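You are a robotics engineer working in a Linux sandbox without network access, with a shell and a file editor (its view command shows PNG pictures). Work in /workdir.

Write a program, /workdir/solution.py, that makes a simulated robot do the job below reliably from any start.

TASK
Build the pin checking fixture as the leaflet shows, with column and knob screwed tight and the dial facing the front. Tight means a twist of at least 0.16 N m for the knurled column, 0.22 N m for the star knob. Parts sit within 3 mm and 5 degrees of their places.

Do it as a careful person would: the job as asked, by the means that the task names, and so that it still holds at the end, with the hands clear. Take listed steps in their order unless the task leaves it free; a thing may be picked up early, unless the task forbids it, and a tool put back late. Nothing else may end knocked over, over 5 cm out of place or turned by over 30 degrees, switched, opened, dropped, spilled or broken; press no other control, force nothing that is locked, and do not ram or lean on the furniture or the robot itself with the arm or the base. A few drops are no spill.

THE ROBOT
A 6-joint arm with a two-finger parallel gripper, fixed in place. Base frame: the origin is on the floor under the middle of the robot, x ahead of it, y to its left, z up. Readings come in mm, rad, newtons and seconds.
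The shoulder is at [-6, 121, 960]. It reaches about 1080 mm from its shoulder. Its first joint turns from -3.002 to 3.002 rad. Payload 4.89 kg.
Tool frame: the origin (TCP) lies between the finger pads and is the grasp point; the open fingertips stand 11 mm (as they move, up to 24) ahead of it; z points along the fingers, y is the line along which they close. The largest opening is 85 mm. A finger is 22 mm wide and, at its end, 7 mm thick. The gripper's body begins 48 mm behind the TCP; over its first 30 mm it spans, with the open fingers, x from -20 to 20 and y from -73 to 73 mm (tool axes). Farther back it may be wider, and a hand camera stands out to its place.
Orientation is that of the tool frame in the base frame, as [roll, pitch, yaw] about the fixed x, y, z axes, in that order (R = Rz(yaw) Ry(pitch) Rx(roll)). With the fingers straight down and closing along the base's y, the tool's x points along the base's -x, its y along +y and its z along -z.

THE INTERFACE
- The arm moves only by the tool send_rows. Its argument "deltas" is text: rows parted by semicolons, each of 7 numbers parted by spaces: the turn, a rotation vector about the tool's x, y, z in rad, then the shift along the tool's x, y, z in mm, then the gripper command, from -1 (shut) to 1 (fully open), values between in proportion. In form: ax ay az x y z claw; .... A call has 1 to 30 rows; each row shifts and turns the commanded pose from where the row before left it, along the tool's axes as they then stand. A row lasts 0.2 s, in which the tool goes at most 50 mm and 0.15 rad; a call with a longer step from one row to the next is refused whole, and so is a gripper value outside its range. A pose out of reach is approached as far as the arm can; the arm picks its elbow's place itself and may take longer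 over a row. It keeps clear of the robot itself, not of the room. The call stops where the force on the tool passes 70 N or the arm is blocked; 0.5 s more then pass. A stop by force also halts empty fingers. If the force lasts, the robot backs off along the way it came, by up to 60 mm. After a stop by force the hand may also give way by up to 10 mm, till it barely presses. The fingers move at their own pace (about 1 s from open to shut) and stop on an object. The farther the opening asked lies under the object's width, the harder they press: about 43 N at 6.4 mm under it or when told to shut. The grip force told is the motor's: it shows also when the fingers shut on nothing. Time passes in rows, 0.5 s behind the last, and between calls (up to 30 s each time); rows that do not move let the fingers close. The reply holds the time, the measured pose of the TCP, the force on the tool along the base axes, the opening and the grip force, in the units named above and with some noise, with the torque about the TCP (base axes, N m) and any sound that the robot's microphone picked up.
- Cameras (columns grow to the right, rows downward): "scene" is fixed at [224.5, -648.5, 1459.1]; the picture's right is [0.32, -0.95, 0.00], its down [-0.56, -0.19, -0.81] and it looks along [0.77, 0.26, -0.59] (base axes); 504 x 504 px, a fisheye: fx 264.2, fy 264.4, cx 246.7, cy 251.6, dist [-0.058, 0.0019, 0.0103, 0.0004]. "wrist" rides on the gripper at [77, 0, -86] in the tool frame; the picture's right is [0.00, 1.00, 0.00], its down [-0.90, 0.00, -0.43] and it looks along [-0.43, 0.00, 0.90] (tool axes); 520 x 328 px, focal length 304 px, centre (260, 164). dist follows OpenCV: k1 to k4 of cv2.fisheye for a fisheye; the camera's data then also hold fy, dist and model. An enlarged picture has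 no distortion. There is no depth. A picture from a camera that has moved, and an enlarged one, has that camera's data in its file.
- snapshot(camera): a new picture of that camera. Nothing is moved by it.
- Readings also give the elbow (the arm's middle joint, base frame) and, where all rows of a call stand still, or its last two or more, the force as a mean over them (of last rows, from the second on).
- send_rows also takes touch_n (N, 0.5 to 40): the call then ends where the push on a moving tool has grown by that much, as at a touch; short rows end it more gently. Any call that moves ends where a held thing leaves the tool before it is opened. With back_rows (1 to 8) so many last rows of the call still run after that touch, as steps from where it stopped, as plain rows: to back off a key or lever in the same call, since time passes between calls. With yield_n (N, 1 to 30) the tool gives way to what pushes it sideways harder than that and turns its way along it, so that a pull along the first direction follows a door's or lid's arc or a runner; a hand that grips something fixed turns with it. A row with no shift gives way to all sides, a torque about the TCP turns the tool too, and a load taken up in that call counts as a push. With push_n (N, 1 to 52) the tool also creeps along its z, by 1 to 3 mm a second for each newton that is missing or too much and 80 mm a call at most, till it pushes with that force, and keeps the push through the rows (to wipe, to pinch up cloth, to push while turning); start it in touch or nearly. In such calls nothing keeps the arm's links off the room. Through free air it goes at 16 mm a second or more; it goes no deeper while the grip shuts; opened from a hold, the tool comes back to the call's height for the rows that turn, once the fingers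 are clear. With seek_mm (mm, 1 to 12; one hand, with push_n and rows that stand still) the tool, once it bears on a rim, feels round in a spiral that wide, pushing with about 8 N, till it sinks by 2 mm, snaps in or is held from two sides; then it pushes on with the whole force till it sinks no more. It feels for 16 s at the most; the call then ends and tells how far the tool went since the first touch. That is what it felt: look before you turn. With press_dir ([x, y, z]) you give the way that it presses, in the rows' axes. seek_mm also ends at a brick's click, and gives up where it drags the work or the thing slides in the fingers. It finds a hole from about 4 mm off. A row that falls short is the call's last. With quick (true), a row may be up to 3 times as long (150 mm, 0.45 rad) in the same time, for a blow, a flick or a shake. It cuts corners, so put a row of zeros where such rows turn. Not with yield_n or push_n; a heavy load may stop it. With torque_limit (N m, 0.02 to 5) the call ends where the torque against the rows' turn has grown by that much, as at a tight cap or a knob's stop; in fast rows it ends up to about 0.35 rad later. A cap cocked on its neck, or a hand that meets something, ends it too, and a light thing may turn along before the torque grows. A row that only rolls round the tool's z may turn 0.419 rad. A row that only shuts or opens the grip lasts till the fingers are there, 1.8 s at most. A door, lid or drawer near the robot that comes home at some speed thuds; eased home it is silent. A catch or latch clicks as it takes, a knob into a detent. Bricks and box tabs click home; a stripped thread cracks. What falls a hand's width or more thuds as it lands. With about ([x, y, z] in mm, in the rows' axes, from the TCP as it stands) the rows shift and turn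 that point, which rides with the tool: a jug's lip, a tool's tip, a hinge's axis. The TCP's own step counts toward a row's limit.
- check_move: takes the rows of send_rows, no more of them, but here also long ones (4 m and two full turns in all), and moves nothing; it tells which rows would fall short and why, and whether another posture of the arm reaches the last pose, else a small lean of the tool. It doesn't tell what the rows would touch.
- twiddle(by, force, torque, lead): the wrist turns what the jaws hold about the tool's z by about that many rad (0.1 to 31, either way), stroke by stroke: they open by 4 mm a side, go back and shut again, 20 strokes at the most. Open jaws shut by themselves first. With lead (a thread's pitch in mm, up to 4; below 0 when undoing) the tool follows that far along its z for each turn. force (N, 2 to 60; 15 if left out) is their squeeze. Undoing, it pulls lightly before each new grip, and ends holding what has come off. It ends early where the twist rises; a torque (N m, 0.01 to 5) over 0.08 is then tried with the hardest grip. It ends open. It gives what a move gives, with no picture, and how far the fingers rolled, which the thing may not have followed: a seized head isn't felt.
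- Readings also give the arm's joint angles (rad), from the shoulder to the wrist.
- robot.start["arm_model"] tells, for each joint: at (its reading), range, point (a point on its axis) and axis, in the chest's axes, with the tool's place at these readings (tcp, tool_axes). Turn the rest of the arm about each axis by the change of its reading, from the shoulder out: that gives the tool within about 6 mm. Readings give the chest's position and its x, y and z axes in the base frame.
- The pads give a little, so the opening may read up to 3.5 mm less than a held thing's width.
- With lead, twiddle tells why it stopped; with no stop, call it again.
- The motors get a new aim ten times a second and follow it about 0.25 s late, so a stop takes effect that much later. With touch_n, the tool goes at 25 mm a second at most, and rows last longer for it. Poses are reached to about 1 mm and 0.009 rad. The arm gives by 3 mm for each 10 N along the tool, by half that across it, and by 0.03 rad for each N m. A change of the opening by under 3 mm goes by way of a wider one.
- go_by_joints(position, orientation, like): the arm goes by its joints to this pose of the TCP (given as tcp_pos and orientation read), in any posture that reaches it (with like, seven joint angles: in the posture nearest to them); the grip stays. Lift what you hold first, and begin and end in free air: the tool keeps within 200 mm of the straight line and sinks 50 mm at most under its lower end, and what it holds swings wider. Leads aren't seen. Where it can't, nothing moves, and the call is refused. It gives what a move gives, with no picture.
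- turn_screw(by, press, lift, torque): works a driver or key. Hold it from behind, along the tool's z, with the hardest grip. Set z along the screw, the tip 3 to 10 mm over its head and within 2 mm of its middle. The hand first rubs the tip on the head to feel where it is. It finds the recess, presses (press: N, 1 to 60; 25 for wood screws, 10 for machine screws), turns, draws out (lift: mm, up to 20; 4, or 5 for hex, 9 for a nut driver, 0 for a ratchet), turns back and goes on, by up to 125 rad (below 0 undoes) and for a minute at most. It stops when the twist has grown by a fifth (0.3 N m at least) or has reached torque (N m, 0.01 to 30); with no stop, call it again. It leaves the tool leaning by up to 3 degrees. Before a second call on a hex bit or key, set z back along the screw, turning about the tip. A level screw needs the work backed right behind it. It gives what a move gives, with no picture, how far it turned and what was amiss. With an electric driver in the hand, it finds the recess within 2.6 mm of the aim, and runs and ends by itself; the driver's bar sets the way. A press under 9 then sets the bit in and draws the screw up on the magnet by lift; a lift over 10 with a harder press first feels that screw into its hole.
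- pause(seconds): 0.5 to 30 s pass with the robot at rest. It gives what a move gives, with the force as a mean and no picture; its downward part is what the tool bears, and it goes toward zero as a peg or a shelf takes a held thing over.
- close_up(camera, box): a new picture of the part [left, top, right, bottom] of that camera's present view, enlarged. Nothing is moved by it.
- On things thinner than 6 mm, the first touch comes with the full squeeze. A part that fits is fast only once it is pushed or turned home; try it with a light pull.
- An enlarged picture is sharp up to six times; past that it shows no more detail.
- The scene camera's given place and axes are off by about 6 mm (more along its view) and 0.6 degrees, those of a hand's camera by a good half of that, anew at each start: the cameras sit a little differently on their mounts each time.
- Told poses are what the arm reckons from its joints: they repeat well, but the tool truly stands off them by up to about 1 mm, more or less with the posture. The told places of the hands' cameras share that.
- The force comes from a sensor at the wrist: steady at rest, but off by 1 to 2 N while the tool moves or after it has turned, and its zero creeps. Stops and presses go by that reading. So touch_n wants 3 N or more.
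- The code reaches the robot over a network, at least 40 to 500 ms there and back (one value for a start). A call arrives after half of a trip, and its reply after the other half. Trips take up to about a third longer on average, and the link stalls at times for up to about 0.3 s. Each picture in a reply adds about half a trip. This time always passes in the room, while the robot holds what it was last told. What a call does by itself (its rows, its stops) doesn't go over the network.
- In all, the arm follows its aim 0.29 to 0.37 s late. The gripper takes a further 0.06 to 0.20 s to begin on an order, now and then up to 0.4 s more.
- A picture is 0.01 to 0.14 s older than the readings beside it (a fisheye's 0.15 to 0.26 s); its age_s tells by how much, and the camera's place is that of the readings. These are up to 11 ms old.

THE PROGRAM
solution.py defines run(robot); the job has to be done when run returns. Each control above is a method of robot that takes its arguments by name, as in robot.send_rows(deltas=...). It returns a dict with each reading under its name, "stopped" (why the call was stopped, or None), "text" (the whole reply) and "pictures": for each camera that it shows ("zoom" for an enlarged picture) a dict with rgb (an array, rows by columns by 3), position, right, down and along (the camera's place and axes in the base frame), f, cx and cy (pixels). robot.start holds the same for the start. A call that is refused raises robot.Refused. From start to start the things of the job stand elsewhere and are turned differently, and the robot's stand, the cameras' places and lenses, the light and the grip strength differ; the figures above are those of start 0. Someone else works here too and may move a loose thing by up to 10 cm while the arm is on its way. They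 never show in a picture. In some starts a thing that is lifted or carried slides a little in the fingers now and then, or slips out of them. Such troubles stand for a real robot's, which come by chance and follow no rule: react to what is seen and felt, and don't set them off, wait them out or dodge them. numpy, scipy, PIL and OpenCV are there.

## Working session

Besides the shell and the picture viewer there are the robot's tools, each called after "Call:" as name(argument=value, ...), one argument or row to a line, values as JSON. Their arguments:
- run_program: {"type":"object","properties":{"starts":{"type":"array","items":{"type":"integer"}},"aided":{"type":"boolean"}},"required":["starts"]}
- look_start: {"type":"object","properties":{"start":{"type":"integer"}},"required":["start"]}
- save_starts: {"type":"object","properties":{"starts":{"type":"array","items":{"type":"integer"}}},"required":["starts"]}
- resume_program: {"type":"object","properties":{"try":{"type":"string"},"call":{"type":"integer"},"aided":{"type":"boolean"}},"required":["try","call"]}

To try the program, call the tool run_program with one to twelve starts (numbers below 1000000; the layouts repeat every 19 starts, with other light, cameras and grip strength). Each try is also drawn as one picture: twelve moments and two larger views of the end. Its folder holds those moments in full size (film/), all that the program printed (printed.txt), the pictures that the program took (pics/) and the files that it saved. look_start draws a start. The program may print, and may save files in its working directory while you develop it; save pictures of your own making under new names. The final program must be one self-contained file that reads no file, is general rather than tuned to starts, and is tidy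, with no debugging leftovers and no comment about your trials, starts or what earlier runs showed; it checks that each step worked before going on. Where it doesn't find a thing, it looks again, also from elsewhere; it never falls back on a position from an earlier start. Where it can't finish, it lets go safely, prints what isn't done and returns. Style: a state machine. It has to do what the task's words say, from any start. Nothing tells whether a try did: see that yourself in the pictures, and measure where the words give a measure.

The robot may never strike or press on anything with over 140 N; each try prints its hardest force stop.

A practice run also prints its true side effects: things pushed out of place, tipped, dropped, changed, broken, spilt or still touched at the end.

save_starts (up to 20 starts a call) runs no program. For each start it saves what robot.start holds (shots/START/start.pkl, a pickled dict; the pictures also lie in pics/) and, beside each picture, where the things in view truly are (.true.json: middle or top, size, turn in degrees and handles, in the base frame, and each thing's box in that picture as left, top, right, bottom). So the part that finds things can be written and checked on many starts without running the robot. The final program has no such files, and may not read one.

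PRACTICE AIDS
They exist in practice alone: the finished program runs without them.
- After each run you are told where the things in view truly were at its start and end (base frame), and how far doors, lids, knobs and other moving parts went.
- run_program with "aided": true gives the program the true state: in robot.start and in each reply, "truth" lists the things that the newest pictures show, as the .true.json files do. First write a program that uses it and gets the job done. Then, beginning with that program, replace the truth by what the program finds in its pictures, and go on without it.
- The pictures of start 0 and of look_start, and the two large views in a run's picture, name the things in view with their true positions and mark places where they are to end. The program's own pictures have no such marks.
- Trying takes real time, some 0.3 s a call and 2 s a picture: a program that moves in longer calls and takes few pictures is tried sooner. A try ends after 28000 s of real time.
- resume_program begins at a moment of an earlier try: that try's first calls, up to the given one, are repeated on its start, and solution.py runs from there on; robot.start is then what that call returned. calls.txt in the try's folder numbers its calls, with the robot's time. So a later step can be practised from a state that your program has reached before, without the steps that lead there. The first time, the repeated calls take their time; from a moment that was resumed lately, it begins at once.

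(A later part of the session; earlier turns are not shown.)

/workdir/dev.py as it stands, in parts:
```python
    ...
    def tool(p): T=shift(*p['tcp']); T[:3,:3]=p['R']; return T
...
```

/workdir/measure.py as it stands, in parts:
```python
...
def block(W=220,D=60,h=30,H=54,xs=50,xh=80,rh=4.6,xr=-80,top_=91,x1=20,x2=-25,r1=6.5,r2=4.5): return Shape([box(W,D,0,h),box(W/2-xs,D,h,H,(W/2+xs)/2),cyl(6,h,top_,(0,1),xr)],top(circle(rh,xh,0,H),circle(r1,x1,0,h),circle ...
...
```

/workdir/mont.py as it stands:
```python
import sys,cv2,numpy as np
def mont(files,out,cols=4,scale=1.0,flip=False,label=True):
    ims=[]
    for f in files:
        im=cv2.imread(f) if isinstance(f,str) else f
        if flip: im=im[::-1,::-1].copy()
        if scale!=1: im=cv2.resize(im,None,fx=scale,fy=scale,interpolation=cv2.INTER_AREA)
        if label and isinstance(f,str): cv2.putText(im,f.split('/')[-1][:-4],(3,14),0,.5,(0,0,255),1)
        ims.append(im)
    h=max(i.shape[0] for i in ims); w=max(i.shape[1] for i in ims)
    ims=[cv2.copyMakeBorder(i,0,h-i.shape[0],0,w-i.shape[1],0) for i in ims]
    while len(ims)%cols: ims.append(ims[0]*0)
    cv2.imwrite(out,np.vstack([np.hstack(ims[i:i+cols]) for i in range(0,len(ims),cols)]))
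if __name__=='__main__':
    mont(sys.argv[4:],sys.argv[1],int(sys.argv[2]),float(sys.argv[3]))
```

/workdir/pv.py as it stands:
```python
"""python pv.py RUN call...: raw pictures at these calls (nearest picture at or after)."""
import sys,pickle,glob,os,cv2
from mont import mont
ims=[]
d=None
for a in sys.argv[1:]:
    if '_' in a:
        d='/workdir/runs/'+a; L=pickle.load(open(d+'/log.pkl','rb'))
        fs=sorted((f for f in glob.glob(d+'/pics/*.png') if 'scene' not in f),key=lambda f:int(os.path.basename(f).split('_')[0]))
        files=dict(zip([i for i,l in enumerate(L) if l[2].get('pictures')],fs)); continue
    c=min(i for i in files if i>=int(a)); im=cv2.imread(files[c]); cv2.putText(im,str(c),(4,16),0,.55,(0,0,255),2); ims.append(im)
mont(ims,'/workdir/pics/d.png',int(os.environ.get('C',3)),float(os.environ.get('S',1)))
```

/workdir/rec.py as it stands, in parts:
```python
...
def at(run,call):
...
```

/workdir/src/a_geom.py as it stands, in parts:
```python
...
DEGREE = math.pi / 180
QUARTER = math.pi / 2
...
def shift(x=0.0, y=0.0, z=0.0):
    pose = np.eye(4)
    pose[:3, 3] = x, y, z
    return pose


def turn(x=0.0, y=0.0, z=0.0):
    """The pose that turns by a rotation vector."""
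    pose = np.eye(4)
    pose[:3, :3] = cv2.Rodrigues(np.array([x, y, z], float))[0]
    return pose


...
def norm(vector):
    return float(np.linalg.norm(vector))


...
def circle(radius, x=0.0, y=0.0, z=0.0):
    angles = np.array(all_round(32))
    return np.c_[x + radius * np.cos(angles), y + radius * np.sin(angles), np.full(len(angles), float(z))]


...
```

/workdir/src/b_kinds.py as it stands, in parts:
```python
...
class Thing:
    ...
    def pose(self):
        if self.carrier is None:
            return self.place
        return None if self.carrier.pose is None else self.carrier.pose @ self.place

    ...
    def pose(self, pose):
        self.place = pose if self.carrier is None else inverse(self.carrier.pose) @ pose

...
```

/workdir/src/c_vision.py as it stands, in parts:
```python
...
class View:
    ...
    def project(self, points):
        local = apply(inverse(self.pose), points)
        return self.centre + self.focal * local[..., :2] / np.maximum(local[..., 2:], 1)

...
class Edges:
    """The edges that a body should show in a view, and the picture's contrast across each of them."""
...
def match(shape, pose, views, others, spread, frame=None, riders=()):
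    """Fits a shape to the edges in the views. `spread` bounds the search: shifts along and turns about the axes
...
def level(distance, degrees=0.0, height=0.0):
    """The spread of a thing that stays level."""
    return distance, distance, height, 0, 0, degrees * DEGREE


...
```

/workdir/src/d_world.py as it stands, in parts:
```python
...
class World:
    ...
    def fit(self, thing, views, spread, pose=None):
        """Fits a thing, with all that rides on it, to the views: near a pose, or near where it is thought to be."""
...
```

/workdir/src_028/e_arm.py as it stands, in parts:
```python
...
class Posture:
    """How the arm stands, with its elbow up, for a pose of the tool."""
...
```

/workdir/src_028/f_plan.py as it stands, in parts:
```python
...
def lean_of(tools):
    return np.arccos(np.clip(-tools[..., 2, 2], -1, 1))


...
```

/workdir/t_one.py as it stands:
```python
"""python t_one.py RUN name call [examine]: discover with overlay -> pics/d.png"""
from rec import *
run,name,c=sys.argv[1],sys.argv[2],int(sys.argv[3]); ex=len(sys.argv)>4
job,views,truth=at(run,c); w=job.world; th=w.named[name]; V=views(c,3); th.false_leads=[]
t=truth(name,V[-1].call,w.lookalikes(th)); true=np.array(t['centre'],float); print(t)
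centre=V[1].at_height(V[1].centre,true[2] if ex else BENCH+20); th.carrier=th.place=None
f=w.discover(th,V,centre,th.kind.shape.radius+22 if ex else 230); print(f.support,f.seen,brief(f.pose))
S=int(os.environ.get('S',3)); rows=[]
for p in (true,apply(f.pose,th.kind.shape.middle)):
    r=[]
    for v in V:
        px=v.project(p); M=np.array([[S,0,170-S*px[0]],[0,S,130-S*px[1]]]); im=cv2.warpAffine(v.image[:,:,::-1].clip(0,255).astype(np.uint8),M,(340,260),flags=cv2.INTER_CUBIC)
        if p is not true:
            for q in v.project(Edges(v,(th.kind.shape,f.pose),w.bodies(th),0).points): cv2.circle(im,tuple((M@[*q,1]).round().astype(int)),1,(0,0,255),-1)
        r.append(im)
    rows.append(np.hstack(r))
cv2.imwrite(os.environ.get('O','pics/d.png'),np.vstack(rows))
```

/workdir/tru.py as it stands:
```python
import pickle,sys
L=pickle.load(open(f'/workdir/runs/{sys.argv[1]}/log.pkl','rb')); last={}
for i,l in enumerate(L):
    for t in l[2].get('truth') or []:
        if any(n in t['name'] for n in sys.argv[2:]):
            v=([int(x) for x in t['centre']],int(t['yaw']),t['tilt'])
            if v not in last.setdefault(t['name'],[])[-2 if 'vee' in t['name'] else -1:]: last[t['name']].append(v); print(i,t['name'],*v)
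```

View /workdir/pics/d1.png

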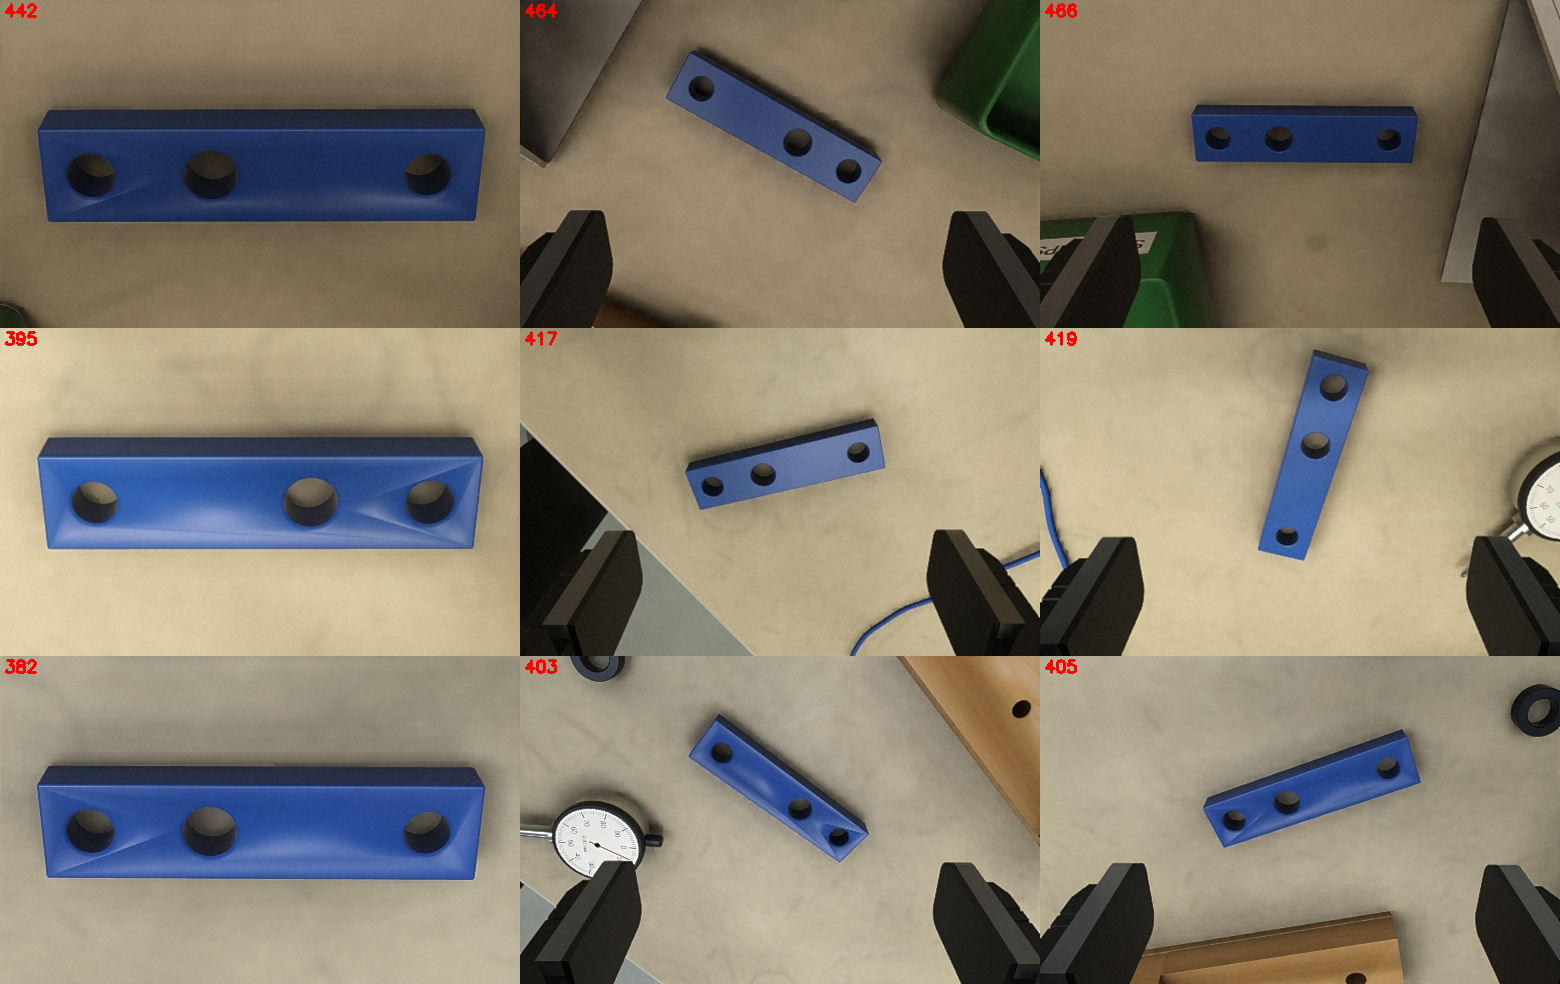

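View /workdir/pics/d.png

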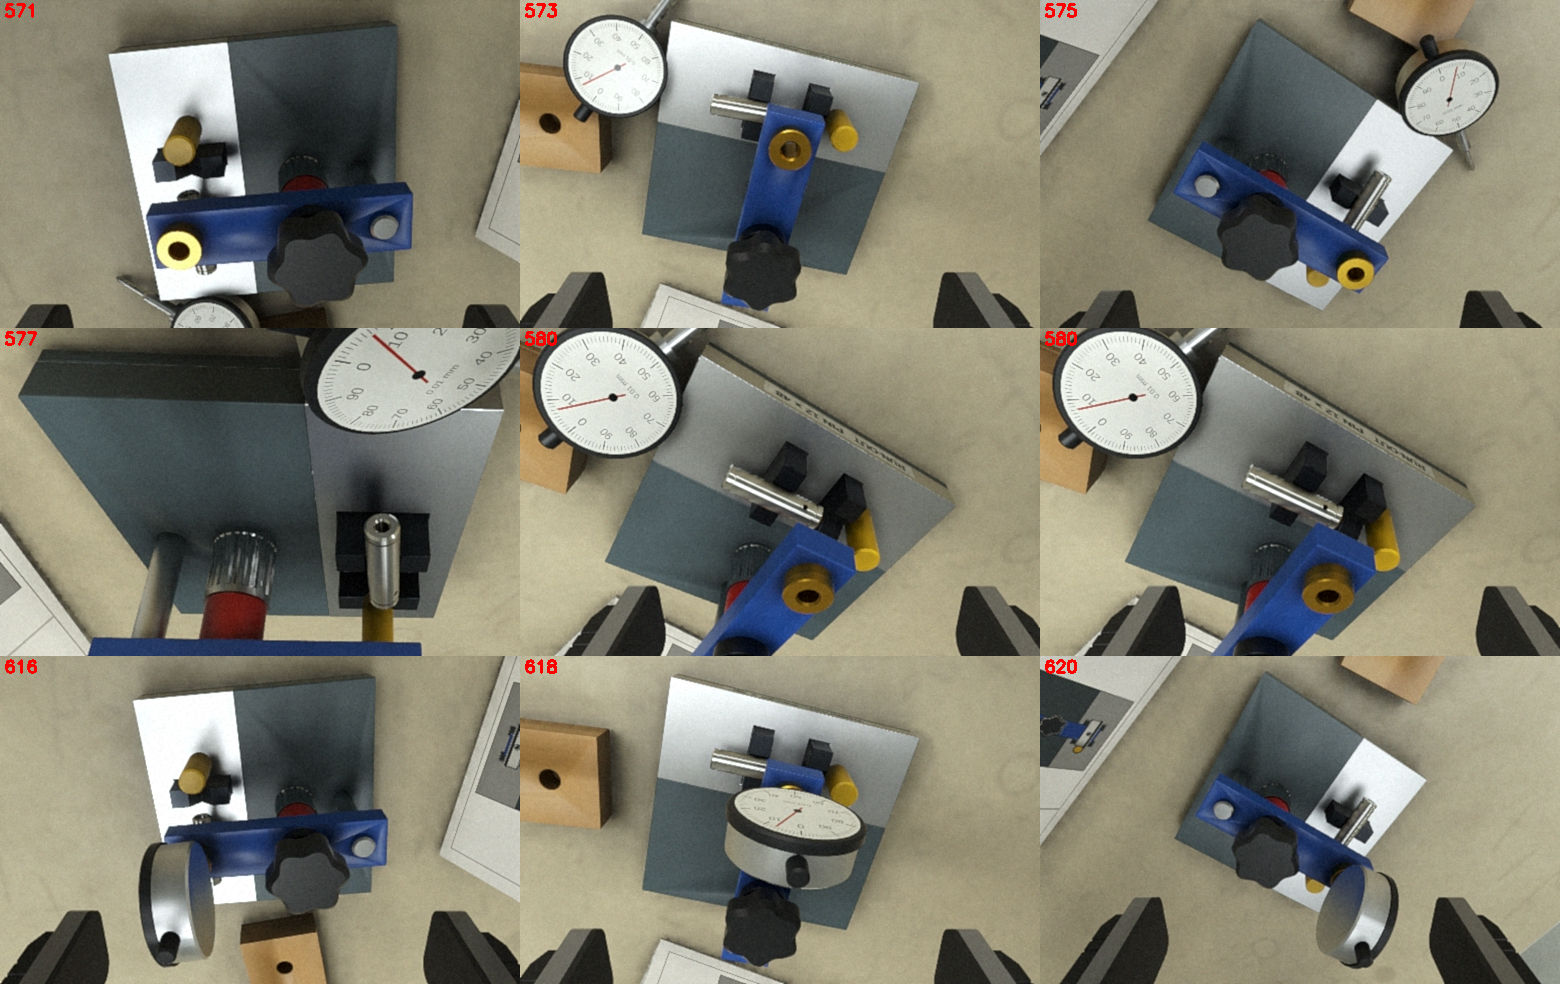

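```bash
cd /workdir && export OMP_NUM_THREADS=1 && grep -E '^>> (examine|hunt) (reference|dial)' runs/029_start72/trace.txt runs/029_start58/trace.txt | awk '{print $2,$(NF-1)}' | tr '\n' ' '; grep -E 'lead|examine' runs/029_start72/trace.txt | cut -c1-110 | head -20;  S=1 O=pics/d1.png python t_one.py 029_start72 'reference pin' 161 e & cd /workdir; S=1 O=pics/d2.png OMP_NUM_THREADS=1 python t_one.py 029_start72 'reference pin' 231 e; wait; C=3 python pv.py 029_start58 598 600 602 652 654 656; python -c "
import cv2,numpy as np
I=[cv2.imread(f'pics/d{k}.png')[260:] for k in (1,2)]
a=cv2.resize(np.vstack(I),(1560,795)); cv2.imwrite('pics/d.png',np.vstack([a,cv2.imread('pics/d.png')]))"
```

```text
hunt 155 examine 161 hunt 171 examine 178 hunt 187 examine 193 hunt 209 examine 216 hunt 225 examine 232 hunt 242 examine 249 hunt 258 examine 264 hunt 145 examine 151 hunt 161 examine 168 hunt 597 examine 621 hunt 636 examine 653 hunt 662 examine 682 hunt 690 examine 699 hunt 708 examine 733 hunt 741 examine 766 hunt 774 examine 794 hunt 802 examine 827 >> examine reference pin call 161 t=325
   examine 0.63 [612. 442. 746.] tilt 89 TRUE d=0.8 tilt 90
reference pin, examine: it is not where it was seen
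>> examine reference pin call 178 t=390
   examine 0.24 [691. 741. 746.] tilt 90 TRUE d=308.8 tilt 90
reference pin, examine: it is not where it was seen
>> examine reference pin call 193 t=426
   examine 0.78 [681. 283. 751.] tilt 90 TRUE d=174.2 tilt 90
>> examine reference pin call 216 t=508
   examine 0.27 [612. 743. 746.] tilt 90 TRUE d=300.3 tilt 90
reference pin, examine: it is not where it was seen
>> examine reference pin call 232 t=558
   examine 0.7 [613. 443. 742.] tilt 90 TRUE d=4.7 tilt 90
>> examine reference pin call 249 t=618
   examine 0.19 [707. 742. 746.] tilt 90 TRUE d=313.5 tilt 90
reference pin, examine: it is not where it was seen
>> examine reference pin call 264 t=652
   examine 0.26 [650. 274. 798.] tilt 10 TRUE d=180.4 tilt 90
reference pin, examine: it is not where it was seen
{'name': 'reference pin', 'centre': [612.0, 443.0, 746.0], 'size': [12.0, 12.0, 48.0], 'yaw': 172.0, 'tilt': 90, 'foot_top_z': [738.0, 754.0]}
0.7101472020149231 1.0 [ 611.59  442.79  746.     -7.67 -123.61  123.61]
{'name': 'reference pin', 'centre': [612.0, 443.0, 746.0], 'size': [12.0, 12.0, 48.0], 'yaw': 172.0, 'tilt': 90, 'foot_top_z': [738.0, 754.0]}
0.6536919689178466 1.0 [613.33 443.05 741.64 -89.52   6.72  -5.46]
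```

View /workdir/pics/d.png

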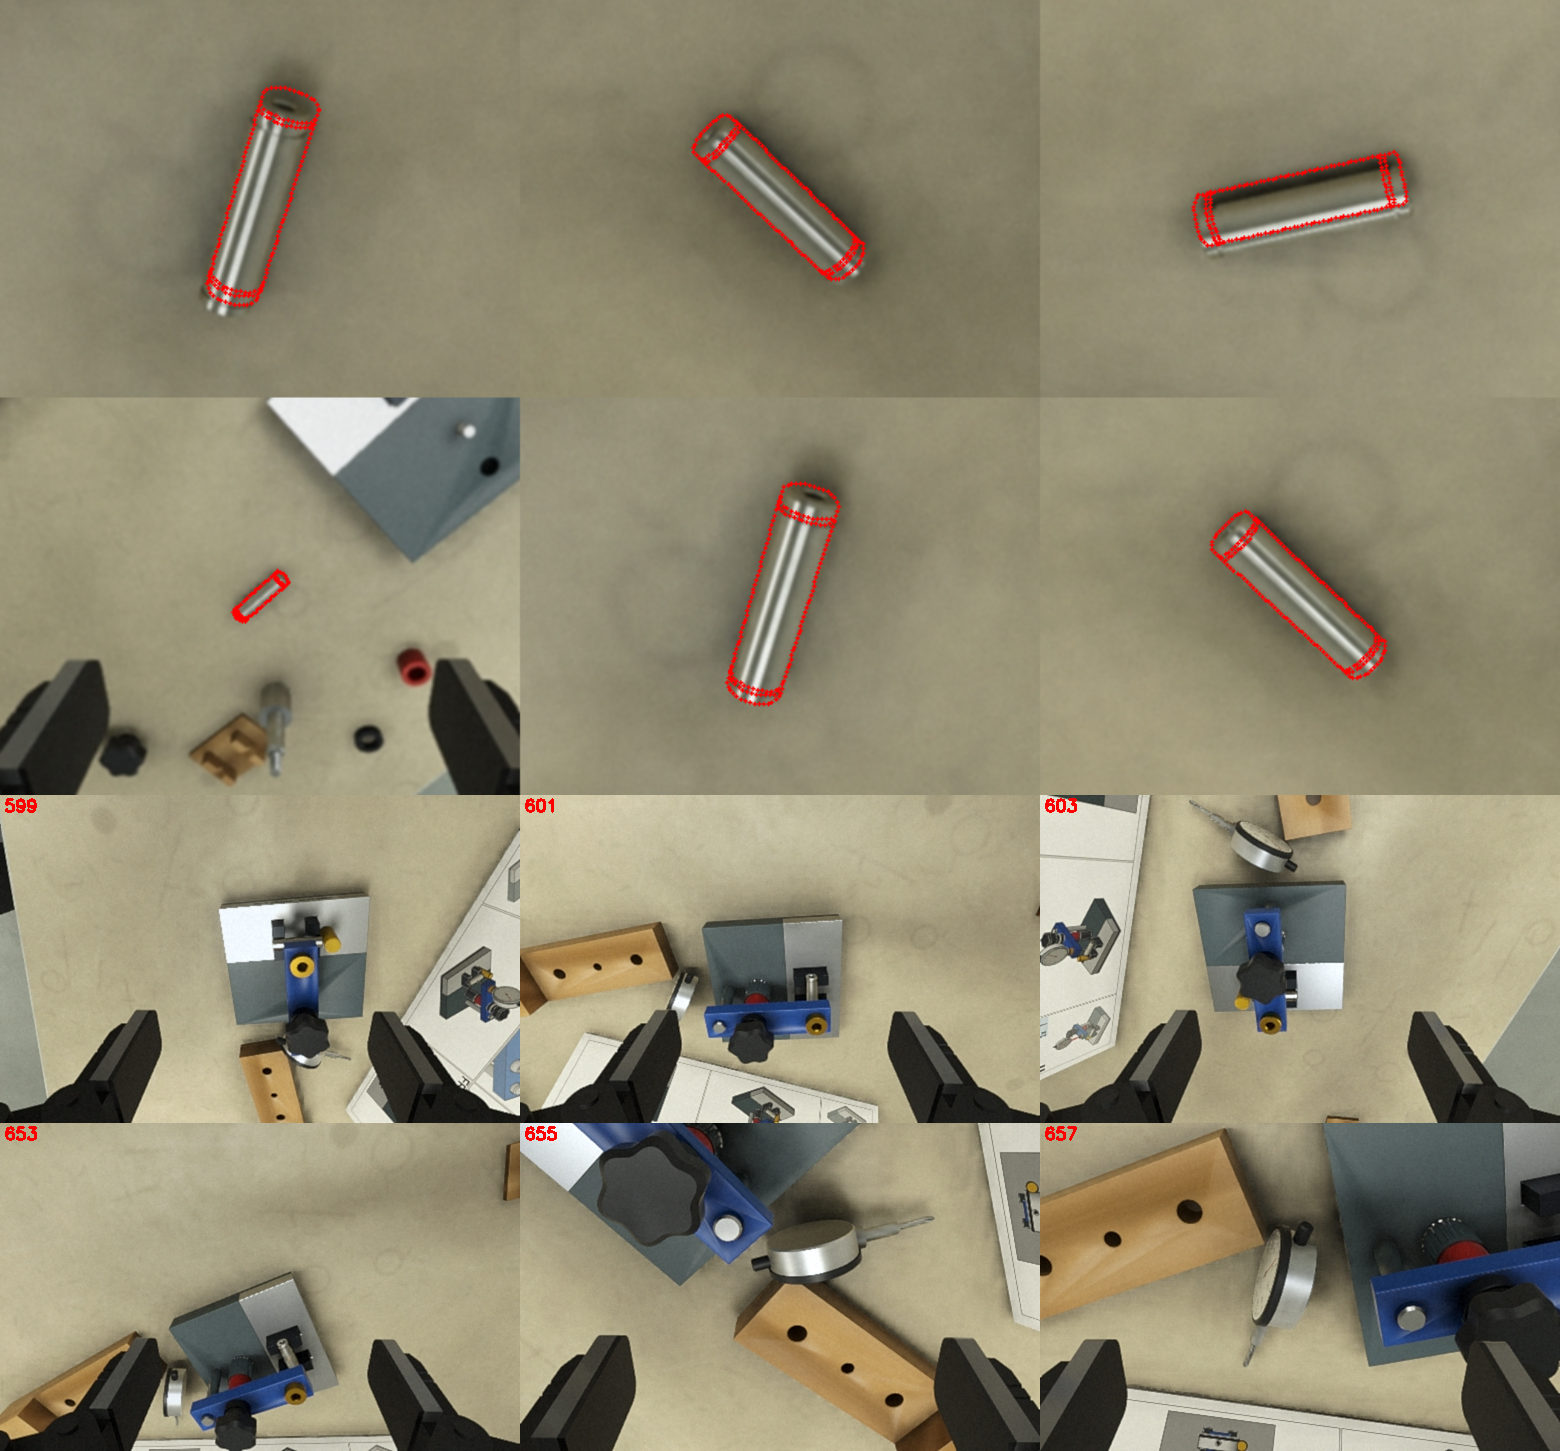

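```bash
cd /workdir && export OMP_NUM_THREADS=1 && grep -E 'calibration' runs/029*/trace.txt | cut -c1-140; grep -E '^   (aim|verify|base)' runs/029_start72/trace.txt | cut -c1-150 | head -30; python - <<'E'
from rec import *
for run,name,c in (('029_start72','reference pin',161),('029_start72','reference pin',232),('029_start73','reference pin',202),('029_start74','reference pin',150)):
    job,views,truth=at(run,c); w=job.world; th=w.named[name]; V=views(c,3); t=truth(name,V[-1].call); 
    th.carrier=None; th.place=shift(*t['centre'])@turn(z=t['yaw']*DEGREE)@turn(y=QUARTER)
    if run!='029_start72': th.place=max((w.fit(th,V,level(2,9),shift(*t['centre'])@turn(z=a*DEGREE)@turn(y=QUARTER)) for a in range(0,180,15)),key=lambda f:f.support).pose
    for v in V:
        f=match(th.kind.shape,th.pose,[v],[],(4,4,0,0,0,.05),shift(*th.middle)@np.block([[v.pose[:3,:3],np.zeros((3,1))],[np.zeros(3),1]]))
        print(run,v.call,'%.2f'%f.support,v.pose[:3,:3].T@(f.pose[:3,3]-th.pose[:3,3]),'dist %.0f f %.0f'%(norm(v.eye-th.middle),v.focal),v.centre,v.tool[:3,3].round(),'roll %.1f'%Posture(v.tool).roll, 'lean %.0f'%(lean_of(v.tool)/DEGREE))
E
```

```text
runs/029_start57/trace.txt:   calibration 0.9858732223510742 [-1.11  0.04  1.14  0.16 -0.22 -0.07]
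runs/029_start58/trace.txt:   calibration 0.9813404083251953 [-1.68 -0.47 -2.13  0.04 -0.58 -0.25]
runs/029_start59/trace.txt:   calibration 0.9728052616119385 [ 1.89 -2.99  4.6   0.24 -0.16 -0.1 ]
runs/029_start60/trace.txt:   calibration 0.9636843204498291 [-0.54 -2.09 -0.98 -0.34 -0.14 -0.06]
runs/029_start62/trace.txt:   calibration 0.9907982349395752 [-0.53  2.12  0.75  0.08 -0.25 -0.12]
runs/029_start64/trace.txt:   calibration 0.9718619585037231 [ 4.87 -0.38  1.88 -0.64  0.06 -0.08]
runs/029_start66/trace.txt:   calibration 0.9832788109779358 [-0.07  0.9  -1.    0.35  0.23  0.1 ]
runs/029_start71/trace.txt:   calibration 0.9840682148933411 [ 0.88  5.69  1.39  0.24 -0.2  -0.12]
runs/029_start72/trace.txt:   calibration 0.9788263440132141 [ 3.28  0.77 -2.09  0.3  -0.09 -0.08]
runs/029_start73/trace.txt:   calibration 0.9807398915290833 [ 4.35 -3.   -6.16 -0.26 -0.17 -0.2 ]
runs/029_start74/trace.txt:   calibration 0.9768581390380859 [ 0.25  1.23 -6.06 -0.26  0.01 -0.  ]
runs/029_start75/trace.txt:   calibration 0.9826250672340393 [ 0.19  3.42 -5.71 -0.24 -0.09 -0.01]
   aim s=0.92 seen=1.00 [ 0.36 -0.38 -0.16 -0.   -0.    0.6 ]
   base s=0.99 seen=0.73 [611.74 265.32 740.    82.48]
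   base s=0.97 seen=0.53 [611.99 265.22 739.96  82.54]
   base s=0.96 seen=0.90 [611.99 265.43 740.08  82.54]
   verify s=0.98 seen=0.87 [ 0.27  0.12  0.08 -0.09 -0.23 -0.03] left vee block misfit 0.3 mm 0.1 up 0.2 deg
   aim s=0.95 seen=1.00 [   0.16   -0.46  -26.11 -101.38  148.73    0.  ]
   aim s=0.97 seen=1.00 [ 0.18 -0.01  0.49  0.    0.    0.05]
   base s=0.99 seen=0.69 [611.98 265.36 740.08  82.56]
   base s=0.98 seen=0.51 [612.03 265.12 740.12  82.53]
   base s=0.98 seen=0.90 [612.16 265.17 740.12  82.52]
   verify s=0.98 seen=0.87 [-0.28 -0.34  0.   -0.1   1.07  0.02] right vee block misfit 0.3 mm 0.0 up 1.1 deg
   aim s=0.99 seen=1.00 [-0.39 -0.01  0.5  -0.    0.    0.72]
   base s=0.98 seen=0.77 [611.64 265.16 740.06  82.56]
   base s=0.99 seen=0.62 [611.69 265.24 740.05  82.62]
   base s=0.95 seen=0.89 [611.81 265.34 740.1   82.57]
   verify s=0.99 seen=0.89 [-0.29 -0.06  0.11 -0.18  0.15  0.59] end stop misfit 0.2 mm 0.1 up 0.2 deg
   aim s=0.83 seen=1.00 [-0.07 -0.23 -0.21  0.   -0.    0.  ]
   base s=0.94 seen=1.00 [612.22 265.44 739.89  82.55]
029_start72 164 0.06 [ 3.38 -0.52  0.  ] dist 223 f 687 [267.3 145. ] [612. 459. 861.] roll 1.9 lean 0
029_start72 166 0.11 [-3.49 -1.89 -0.  ] dist 223 f 619 [269.8 147.4] [598. 429. 860.] roll -0.2 lean 0
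029_start72 168 0.06 [-2.66  2.13 -0.  ] dist 225 f 644 [277.1 145.9] [632. 432. 860.] roll -2.3 lean 0
029_start72 235 0.06 [ 1.89 -0.54  0.  ] dist 223 f 685 [269.6 143.8] [609. 460. 860.] roll 1.9 lean 0
029_start72 237 0.13 [-0.05  3.37  0.  ] dist 224 f 620 [271.  147.1] [596. 430. 860.] roll -0.2 lean 0
029_start72 239 0.07 [ 3.39 -1.08  0.  ] dist 224 f 646 [279.  145.2] [629. 432. 860.] roll -2.3 lean 0
029_start73 205 0.86 [-0.07  0.06  0.  ] dist 227 f 716 [272.3 141.4] [670. 406. 861.] roll 1.9 lean 0
029_start73 207 0.90 [-0.04  0.23  0.  ] dist 228 f 630 [271.4 142.1] [654. 377. 860.] roll -0.2 lean 0
029_start73 209 0.68 [-4.32  0.98  0.  ] dist 228 f 639 [276.2 141.1] [687. 378. 860.] roll -2.3 lean 0
029_start74 153 0.84 [-0.05  0.35  0.  ] dist 226 f 663 [258.5 155.9] [472. 510. 860.] roll 1.9 lean 0
029_start74 155 0.91 [0.16 0.16 0.  ] dist 229 f 629 [263.8 154.1] [466. 477. 860.] roll -0.2 lean 0
029_start74 157 0.78 [-0.02  0.15  0.  ] dist 227 f 690 [267.3 152.9] [498. 489. 860.] roll -2.3 lean 0
```

```bash
cd /workdir && export OMP_NUM_THREADS=1 && grep -E '^>> aim right' runs/029_start72/trace.txt; grep -E '^   aim .*\[.*-2[56]\.' runs/029*/trace.txt | cut -c1-140; cat > dbg17.py <<'E'
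from rec import *
rows=[]
for run,name,c in (('029_start72','reference pin',161),('029_start72','reference pin',232)):
    job,views,truth=at(run,c); w=job.world; th=w.named[name]; V=views(c,3); t=truth(name,V[-1].call); 
    th.carrier=None; th.place=shift(*t['centre'])@turn(z=-7*DEGREE)@turn(x=QUARTER)
    r=[]
    for v in V:
        f=match(th.kind.shape,th.pose,[v],[],(4,4,0,0,0,.05),shift(*th.middle)@np.block([[v.pose[:3,:3],np.zeros((3,1))],[np.zeros(3),1]]))
        print(run,v.call,'%.2f'%f.support,v.pose[:3,:3].T@(f.pose[:3,3]-th.pose[:3,3]))
        im=v.image[:,:,::-1].clip(0,255).astype(np.uint8).copy()
        for q in v.project(Edges(v,th.body,[],0).points)[::2]: cv2.circle(im,tuple(q.round().astype(int)),0,(0,0,255),-1)
        r.append(cv2.resize(im[44:284,140:380],None,fx=2,fy=2,interpolation=cv2.INTER_CUBIC))
    rows.append(np.hstack(r))
cv2.imwrite('pics/d.png',np.vstack(rows))
E
python dbg17.py
```

```text
>> aim right vee block call 64 t=143
>> aim right vee block call 68 t=150
runs/029_start64/trace.txt:   aim s=0.99 seen=1.00 [  0.09   0.25 -26.52 -19.88 178.9    0.  ]
runs/029_start72/trace.txt:   aim s=0.95 seen=1.00 [   0.16   -0.46  -26.11 -101.38  148.73    0.  ]
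029_start72 164 0.52 [3.18 1.46 0.  ]
029_start72 166 0.85 [-0.05 -0.04  0.  ]
029_start72 168 0.80 [ 0.1  -3.17  0.  ]
029_start72 235 0.64 [2.44 0.92 0.  ]
029_start72 237 0.85 [ 0.18 -0.08  0.  ]
029_start72 239 0.77 [-0.52 -2.96  0.  ]
```

View /workdir/pics/d.png

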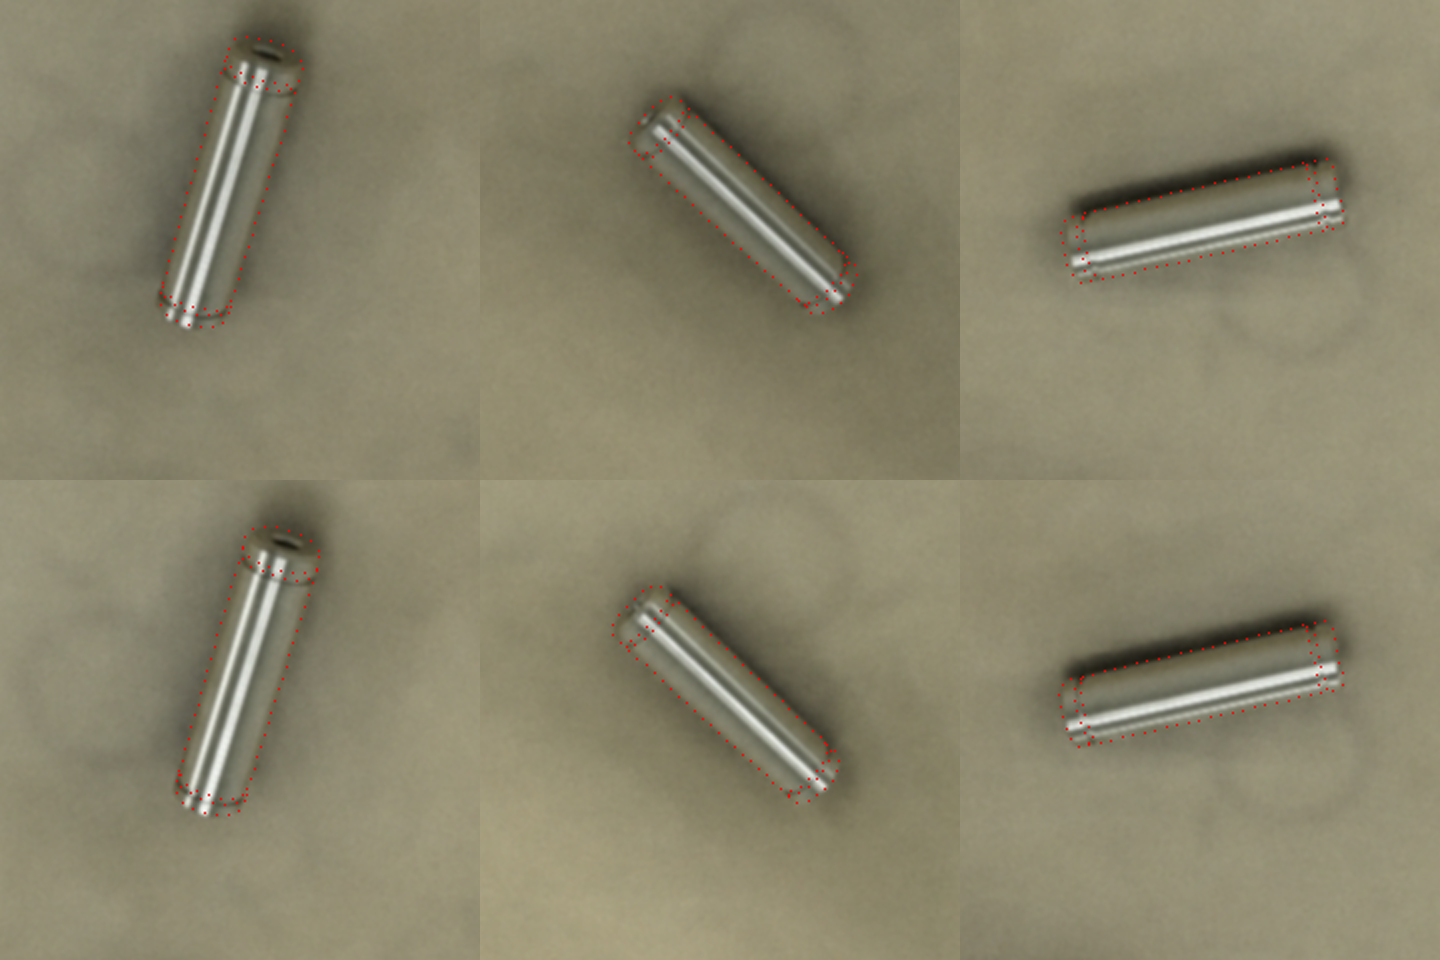

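```bash
cd /workdir && f(){ grep -n -B$3 -A$4 -m1 "$2" runs/$1/trace.txt | cut -d- -f2- | cut -c1-165; echo; }; f 029_start60 'slipped out' 9 0; f 029_start75 'slipped out' 9 0; f 029_start66 'slipped out' 12 0; grep -n -B50 'does not go in' runs/029_start71/trace.txt | cut -d- -f2- | cut -c1-150 | awk 'NR<22||NR%4==0'
```

```text
>> choose reference pin call 201 t=469
>> prepare reference pin call 201 t=469
   plan reference pin FIT w 12 open 28 lean pick 2 tips [-0.   3.5  0. ] goal [  0. -38.  51. -69. -69.  69.]
>> aim reference pin call 201 t=469
   aim s=0.89 seen=1.00 [ 0.22  0.23 -0.5   0.   -0.   -0.08]
>> grip reference pin call 205 t=480
   grip off [ 0.42 -0.46 -0.86 -0.05 -0.07  0.07] F [-0.2  -0.01 -0.55] w 11.9  
   load s=0.85 seen=0.70 [ 0.06  0.07  0.05 -0.    0.05  0.05]
>> lift reference pin call 210 t=490
128:reference pin, lift: it has slipped out of the fingers

>> locate reference pin call 124 t=228
>> prepare reference pin call 126 t=232
   plan reference pin FIT w 12 open 28 lean pick 0 tips [5. 0. 0.] goal [   0.  -38.   51. -127.   -0.  127.]
>> aim reference pin call 126 t=232
   aim s=0.82 seen=1.00 [ 0.95 -0.2  -0.14 -0.   -0.   -0.26]
>> grip reference pin call 130 t=240
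   grip off [-0.07  0.29  0.64  0.01  0.02 -0.14] F [-0.33 -0.36 -0.14] w 12.0  
   load s=0.72 seen=0.70 [-0.26 -0.16  0.01  0.    0.01 -0.18]
>> lift reference pin call 135 t=249
90:reference pin, lift: it has slipped out of the fingers

   inspect s=0.99 seen=0.92 [ 0.14  0.11 -0.17  0.02 -0.03 -0.  ] end stop
   inspect s=0.74 seen=1.00 [ 0.17 -0.07 -0.28  0.    0.05 -0.22] reference pin
   inspect s=0.84 seen=1.00 [-0.01 -0.04 -0.16 -0.01  0.01  0.  ] knurled column
>> choose guide rod call 393 t=944
>> prepare guide rod call 393 t=944
   plan dial gauge MOVE w 56 open 72 lean pick 0 tips [-0.   4.5 -0. ] goal [ 560.  395.  750.   -0.  127. -127.]
>> aim dial gauge call 393 t=944
   aim s=0.86 seen=1.00 [-0.07 -0.29  0.51 -0.    0.   -0.06]
>> grip dial gauge call 397 t=954
   grip off [-0.1  -0.31  0.18  0.24 -0.18 -0.19] F [0.47 0.04 0.22] w 55.6  
   load s=0.82 seen=0.87 [-0.2   0.09  0.02 -0.09  0.38 -0.05]
>> lift dial gauge call 402 t=964
272:dial gauge, lift: it has slipped out of the fingers

   inspect s=0.89 seen=1.00 [-0.03  0.03  0.03 -0.03 -0.02  0.02] star knob
   inspect s=0.92 seen=0.89 [-0.05  0.11  0.1  -0.04 -0.04 -0.01] brass bush
>> choose dial gauge call 696 t=1922
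>> prepare dial gauge call 696 t=1922
   plan dial gauge FIT w 52 open 68 lean pick 44 tips [-0.   4.3 -6.4] goal [  0. -38. 129.   0.   0.   0.]
>> aim dial gauge call 696 t=1922
   aim s=0.74 seen=1.00 [-0.01  0.23 -1.19  0.   -0.    1.01]
>> grip dial gauge call 700 t=1932
   grip off [ 0.14  0.01  0.99  0.   -0.04  0.04] F [-0.13 -0.03 -0.92] w 52.8  
   load s=0.87 seen=0.98 [-0.4   0.33  0.   -0.05  0.01  0.02]
>> lift dial gauge call 705 t=1943
>> carry dial gauge call 706 t=1946
   base s=0.93 seen=0.64 [595.75 208.97 740.09 111.63]
   load s=0.62 seen=0.98 [ 0.76  0.43  0.08 -0.08  0.2   0.07]
   load s=0.74 seen=1.00 [ 0.15  0.25  1.79 -0.11  0.44  0.12]
   base s=0.92 seen=0.76 [595.84 209.27 740.01 111.56]
>> seat dial gauge call 712 t=1957
   hover off [ 0.01 -0.04 48.89 -0.09 -0.26  0.11] F [-2.6  3.9 -3.1] w 52.8  
   touch off [-0.49 -0.54 44.39  0.14 -0.29  0.14] F [ 0.2 -1.1  1.2] w 52.8 stopped in row 10: touch 
   touch off [ 0.61  0.76 44.39  0.1  -0.19  0.03] F [ 0.4 -0.1  0.9] w 52.8 stopped in row 7: touch 
   touch off [-0.29  1.16 44.49  0.14 -0.29  0.03] F [-0.3 -0.2  0.1] w 52.8 stopped in row 7: touch 
   touch off [ 2.01 -0.54 44.49  0.01  0.03  0.14] F [0.1 0.4 0.5] w 52.8 stopped in row 7: touch 
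   touch off [-1.29 -1.54 44.49  0.05 -0.08  0.14] F [0.3 0.1 0.3] w 52.8 stopped in row 7: touch 
   touch off [-2.69 -0.54 44.49  0.05 -0.08  0.09] F [-0.5  0.1  0.8] w 52.8 stopped in row 7: touch 
   touch off [-2.79  1.16 44.39  0.01  0.03  0.14] F [-0.1 -0.2  0.2] w 52.8 stopped in row 7: touch 
   touch off [-0.39 -1.24 44.39  0.21 -0.26  0.11] F [-0.3  0.3  0.6] w 52.8 stopped in row 7: touch 
   touch off [ 0.11 -0.14 44.39  0.04 -0.27  0.12] F [0.6 0.9 0.9] w 52.8 stopped in row 9: touch 
   touch off [ 1.51 -0.54 44.09  0.36 -0.08  0.21] F [-0.4 -0.2  0.9] w 52.8 stopped in row 8: touch 
```

```bash
cd /workdir && python tru.py 029_start60 'reference pin' | sed -n 1,16p; echo; python tru.py 029_start75 'reference pin' | head -6; echo; python tru.py 029_start66 'dial gauge' 'guide rod'; echo; python tru.py 029_start71 'gauge arm' 'brass bush' 'dial gauge' | awk '$1>400'
```

```text
0 reference pin [516, 554, 763] -27 90
140 reference pin [516, 555, 764] -27 90
142 reference pin [516, 555, 790] -24 90
143 reference pin [607, 47, 930] -60 90
144 reference pin [595, 12, 790] 122 90
209 reference pin [595, 12, 790] 123 90
211 reference pin [606, 29, 770] -79 90
212 reference pin [604, 37, 770] -79 90
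241 reference pin [604, 36, 770] -79 90
243 reference pin [604, 37, 796] -79 90
244 reference pin [584, -11, 881] -60 90
245 reference pin [585, -11, 881] -60 90
246 reference pin [586, -11, 810] -60 90
249 reference pin [586, -11, 797] -60 90
251 reference pin [586, -11, 788] -60 90
253 reference pin [586, -11, 785] -60 90

0 reference pin [372, 575, 763] -13 90
134 reference pin [372, 575, 764] -13 90
136 reference pin [372, 575, 763] 167 90
168 reference pin [372, 575, 764] 166 90
170 reference pin [372, 575, 789] 166 90
171 reference pin [372, 575, 896] 166 90

0 guide rod [625, 12, 788] -92 0
0 dial gauge [477, 19, 750] -155 90
352 guide rod [626, 12, 814] -92 0
353 guide rod [624, 69, 958] -79 0
354 guide rod [489, 45, 746] 41 90
354 dial gauge [476, 19, 750] -155 90
401 dial gauge [477, 19, 750] -155 90
403 guide rod [490, 46, 746] 41 90
403 dial gauge [478, 19, 750] -158 90
438 dial gauge [478, 19, 776] -158 90
439 dial gauge [562, 415, 809] -136 90
440 dial gauge [561, 415, 809] -136 90
441 dial gauge [560, 414, 757] -135 90
442 dial gauge [560, 414, 750] -135 90
473 guide rod [491, 46, 746] 41 90
475 guide rod [491, 46, 772] 41 90
476 guide rod [441, -280, 844] -52 0
478 guide rod [441, -280, 792] -52 0
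479 guide rod [440, -280, 787] -52 0
480 guide rod [437, -283, 782] -51 0
495 guide rod [437, -283, 808] -51 0
496 guide rod [596, 211, 916] -3 0
498 guide rod [596, 211, 822] -3 0
501 guide rod [596, 211, 809] -3 0
503 guide rod [596, 210, 790] -3 0
505 guide rod [596, 210, 790] -4 0

431 gauge arm [699, 15, 747] -21 0
431 brass bush [731, -42, 751] -6 180
433 gauge arm [699, 15, 773] -21 0
434 gauge arm [689, 39, 962] -6 0
435 gauge arm [684, 52, 747] 3 0
476 brass bush [731, -41, 751] -8 180
478 brass bush [731, -41, 776] -8 180
479 brass bush [587, -254, 811] -45 90
481 brass bush [586, -254, 758] -45 90
482 brass bush [586, -254, 750] -45 90
483 brass bush [586, -254, 750] -44 90
511 gauge arm [684, 52, 772] 3 0
512 gauge arm [591, 208, 888] 111 0
513 gauge arm [590, 208, 888] 111 0
514 gauge arm [590, 208, 873] 111 0
517 gauge arm [591, 208, 860] 111 0
519 gauge arm [591, 208, 837] 111 0
520 gauge arm [591, 208, 821] 111 0
522 gauge arm [591, 208, 821] 112 3
551 gauge arm [591, 208, 821] 112 0
554 gauge arm [591, 208, 821] 112 1
583 gauge arm [591, 208, 821] 112 2
584 gauge arm [591, 208, 821] 112 1
586 gauge arm [591, 208, 821] 112 0
593 gauge arm [591, 208, 821] 111 0
618 brass bush [586, -254, 750] -43 90
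620 brass bush [585, -254, 776] -43 90
621 brass bush [586, -110, 810] -1 1
623 brass bush [586, -110, 758] -1 1
624 brass bush [585, -110, 751] -1 1
625 brass bush [586, -110, 751] -1 0
638 brass bush [586, -111, 751] -1 0
640 brass bush [585, -111, 777] -1 0
641 brass bush [632, 225, 884] -70 0
642 brass bush [631, 225, 884] -70 0
643 brass bush [632, 224, 854] -70 0
646 brass bush [633, 225, 841] -70 0
647 brass bush [633, 224, 841] -70 1
648 brass bush [633, 224, 826] -70 0
650 brass bush [632, 224, 826] -70 0
669 dial gauge [817, -211, 750] 116 90
671 dial gauge [817, -211, 776] 116 90
672 dial gauge [707, 135, 969] 105 27
673 dial gauge [732, 47, 750] -119 90
704 dial gauge [733, 48, 750] -119 90
706 dial gauge [733, 48, 776] -119 90
707 dial gauge [630, 224, 931] 112 5
708 dial gauge [630, 224, 932] 112 5
710 dial gauge [630, 225, 909] 112 5
712 dial gauge [630, 225, 910] 112 5
713 dial gauge [631, 224, 899] 112 5
714 dial gauge [629, 225, 898] 112 5
715 brass bush [633, 224, 826] -70 0
715 dial gauge [629, 224, 894] 112 5
716 brass bush [632, 224, 826] -70 0
716 dial gauge [629, 224, 896] 112 5
717 dial gauge [630, 225, 896] 112 5
718 brass bush [633, 224, 826] -70 0
718 dial gauge [630, 225, 894] 112 5
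719 brass bush [632, 224, 826] -70 0
719 dial gauge [630, 225, 896] 112 5
720 dial gauge [629, 226, 896] 112 5
721 brass bush [633, 224, 826] -70 0
721 dial gauge [629, 226, 894] 112 5
722 brass bush [632, 224, 826] -70 0
722 dial gauge [629, 226, 896] 112 5
723 dial gauge [630, 224, 896] 112 5
724 brass bush [633, 224, 826] -70 0
724 dial gauge [630, 224, 894] 112 5
725 brass bush [632, 224, 826] -70 0
725 dial gauge [630, 224, 896] 112 5
726 dial gauge [628, 224, 896] 112 5
727 dial gauge [628, 224, 894] 112 5
728 dial gauge [628, 224, 896] 112 5
729 dial gauge [631, 224, 896] 112 5
730 dial gauge [631, 224, 894] 112 5
731 dial gauge [632, 224, 895] 112 5
732 dial gauge [627, 226, 896] 112 5
733 dial gauge [628, 226, 894] 112 5
734 dial gauge [628, 226, 896] 112 5
735 dial gauge [630, 227, 896] 112 5
736 dial gauge [630, 227, 894] 112 5
737 dial gauge [630, 227, 896] 112 5
738 dial gauge [631, 224, 896] 112 5
739 dial gauge [631, 224, 894] 112 5
740 dial gauge [632, 224, 896] 112 5
741 dial gauge [628, 223, 896] 112 5
742 dial gauge [628, 223, 894] 112 5
743 dial gauge [628, 223, 896] 112 5
744 dial gauge [629, 226, 896] 112 5
745 dial gauge [629, 226, 894] 112 5
746 dial gauge [630, 227, 896] 112 5
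747 dial gauge [630, 223, 896] 112 5
748 dial gauge [630, 223, 894] 112 5
749 dial gauge [630, 223, 896] 112 5
750 dial gauge [628, 223, 896] 112 5
751 dial gauge [628, 223, 894] 112 5
752 dial gauge [628, 223, 896] 112 5
753 dial gauge [627, 224, 896] 112 5
754 dial gauge [627, 224, 894] 112 5
755 dial gauge [627, 224, 896] 112 5
756 dial gauge [628, 226, 896] 112 5
757 dial gauge [628, 226, 894] 112 5
758 dial gauge [628, 226, 896] 112 5
759 dial gauge [631, 223, 896] 112 5
760 dial gauge [631, 223, 894] 112 5
761 dial gauge [631, 223, 895] 112 5
762 dial gauge [627, 223, 896] 112 5
763 dial gauge [628, 223, 894] 112 5
764 dial gauge [628, 223, 896] 112 5
765 dial gauge [627, 226, 896] 112 5
766 dial gauge [627, 226, 894] 112 5
767 dial gauge [627, 226, 896] 112 5
768 dial gauge [629, 222, 896] 112 5
769 dial gauge [629, 222, 894] 112 5
770 dial gauge [629, 222, 896] 112 5
772 dial gauge [628, 221, 894] 112 5
773 dial gauge [628, 221, 896] 112 5
774 dial gauge [630, 222, 896] 112 5
775 dial gauge [630, 222, 894] 112 5
776 dial gauge [630, 222, 895] 112 5
777 dial gauge [630, 224, 896] 112 5
778 dial gauge [629, 224, 894] 112 5
779 dial gauge [629, 224, 896] 112 5
780 dial gauge [631, 224, 896] 112 5
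781 dial gauge [631, 224, 894] 112 5
782 dial gauge [631, 224, 895] 112 5
783 dial gauge [630, 222, 896] 112 5
784 dial gauge [630, 222, 894] 112 5
785 dial gauge [630, 222, 895] 112 5
786 dial gauge [628, 224, 895] 112 5
787 dial gauge [628, 224, 894] 112 5
788 dial gauge [628, 224, 895] 112 5
789 dial gauge [630, 225, 895] 112 5
790 dial gauge [630, 225, 894] 112 5
791 dial gauge [630, 225, 896] 112 5
792 dial gauge [631, 225, 895] 112 5
793 dial gauge [631, 225, 894] 112 5
794 dial gauge [631, 225, 896] 112 5
795 dial gauge [629, 222, 896] 112 5
796 dial gauge [629, 222, 894] 112 5
797 dial gauge [628, 222, 895] 112 5
798 dial gauge [632, 224, 896] 112 5
799 dial gauge [631, 224, 894] 112 5
800 dial gauge [631, 224, 895] 112 5
801 dial gauge [631, 225, 896] 112 5
802 dial gauge [631, 225, 894] 112 5
803 dial gauge [631, 225, 895] 112 5
804 dial gauge [632, 223, 896] 112 5
805 dial gauge [631, 223, 894] 112 5
806 dial gauge [631, 223, 895] 112 5
807 dial gauge [630, 222, 895] 112 5
808 dial gauge [630, 222, 894] 112 5
809 dial gauge [630, 222, 895] 112 5
811 dial gauge [630, 222, 901] 112 5
812 dial gauge [587, -255, 813] -5 90
814 dial gauge [587, -255, 759] -5 90
815 dial gauge [586, -255, 750] -5 90
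829 dial gauge [587, -255, 750] -5 90
831 dial gauge [587, -255, 776] -5 90
832 dial gauge [654, 131, 974] 92 16
833 dial gauge [632, 223, 933] 111 0
835 dial gauge [630, 224, 911] 112 0
836 dial gauge [631, 224, 911] 112 0
838 dial gauge [632, 225, 899] 112 0
839 dial gauge [631, 223, 898] 112 0
840 dial gauge [632, 224, 874] 112 0
841 brass bush [632, 224, 826] -68 0
841 dial gauge [632, 224, 850] 112 0
842 brass bush [633, 224, 826] -69 0
842 dial gauge [632, 223, 848] 112 0
844 dial gauge [633, 224, 848] 112 0
```

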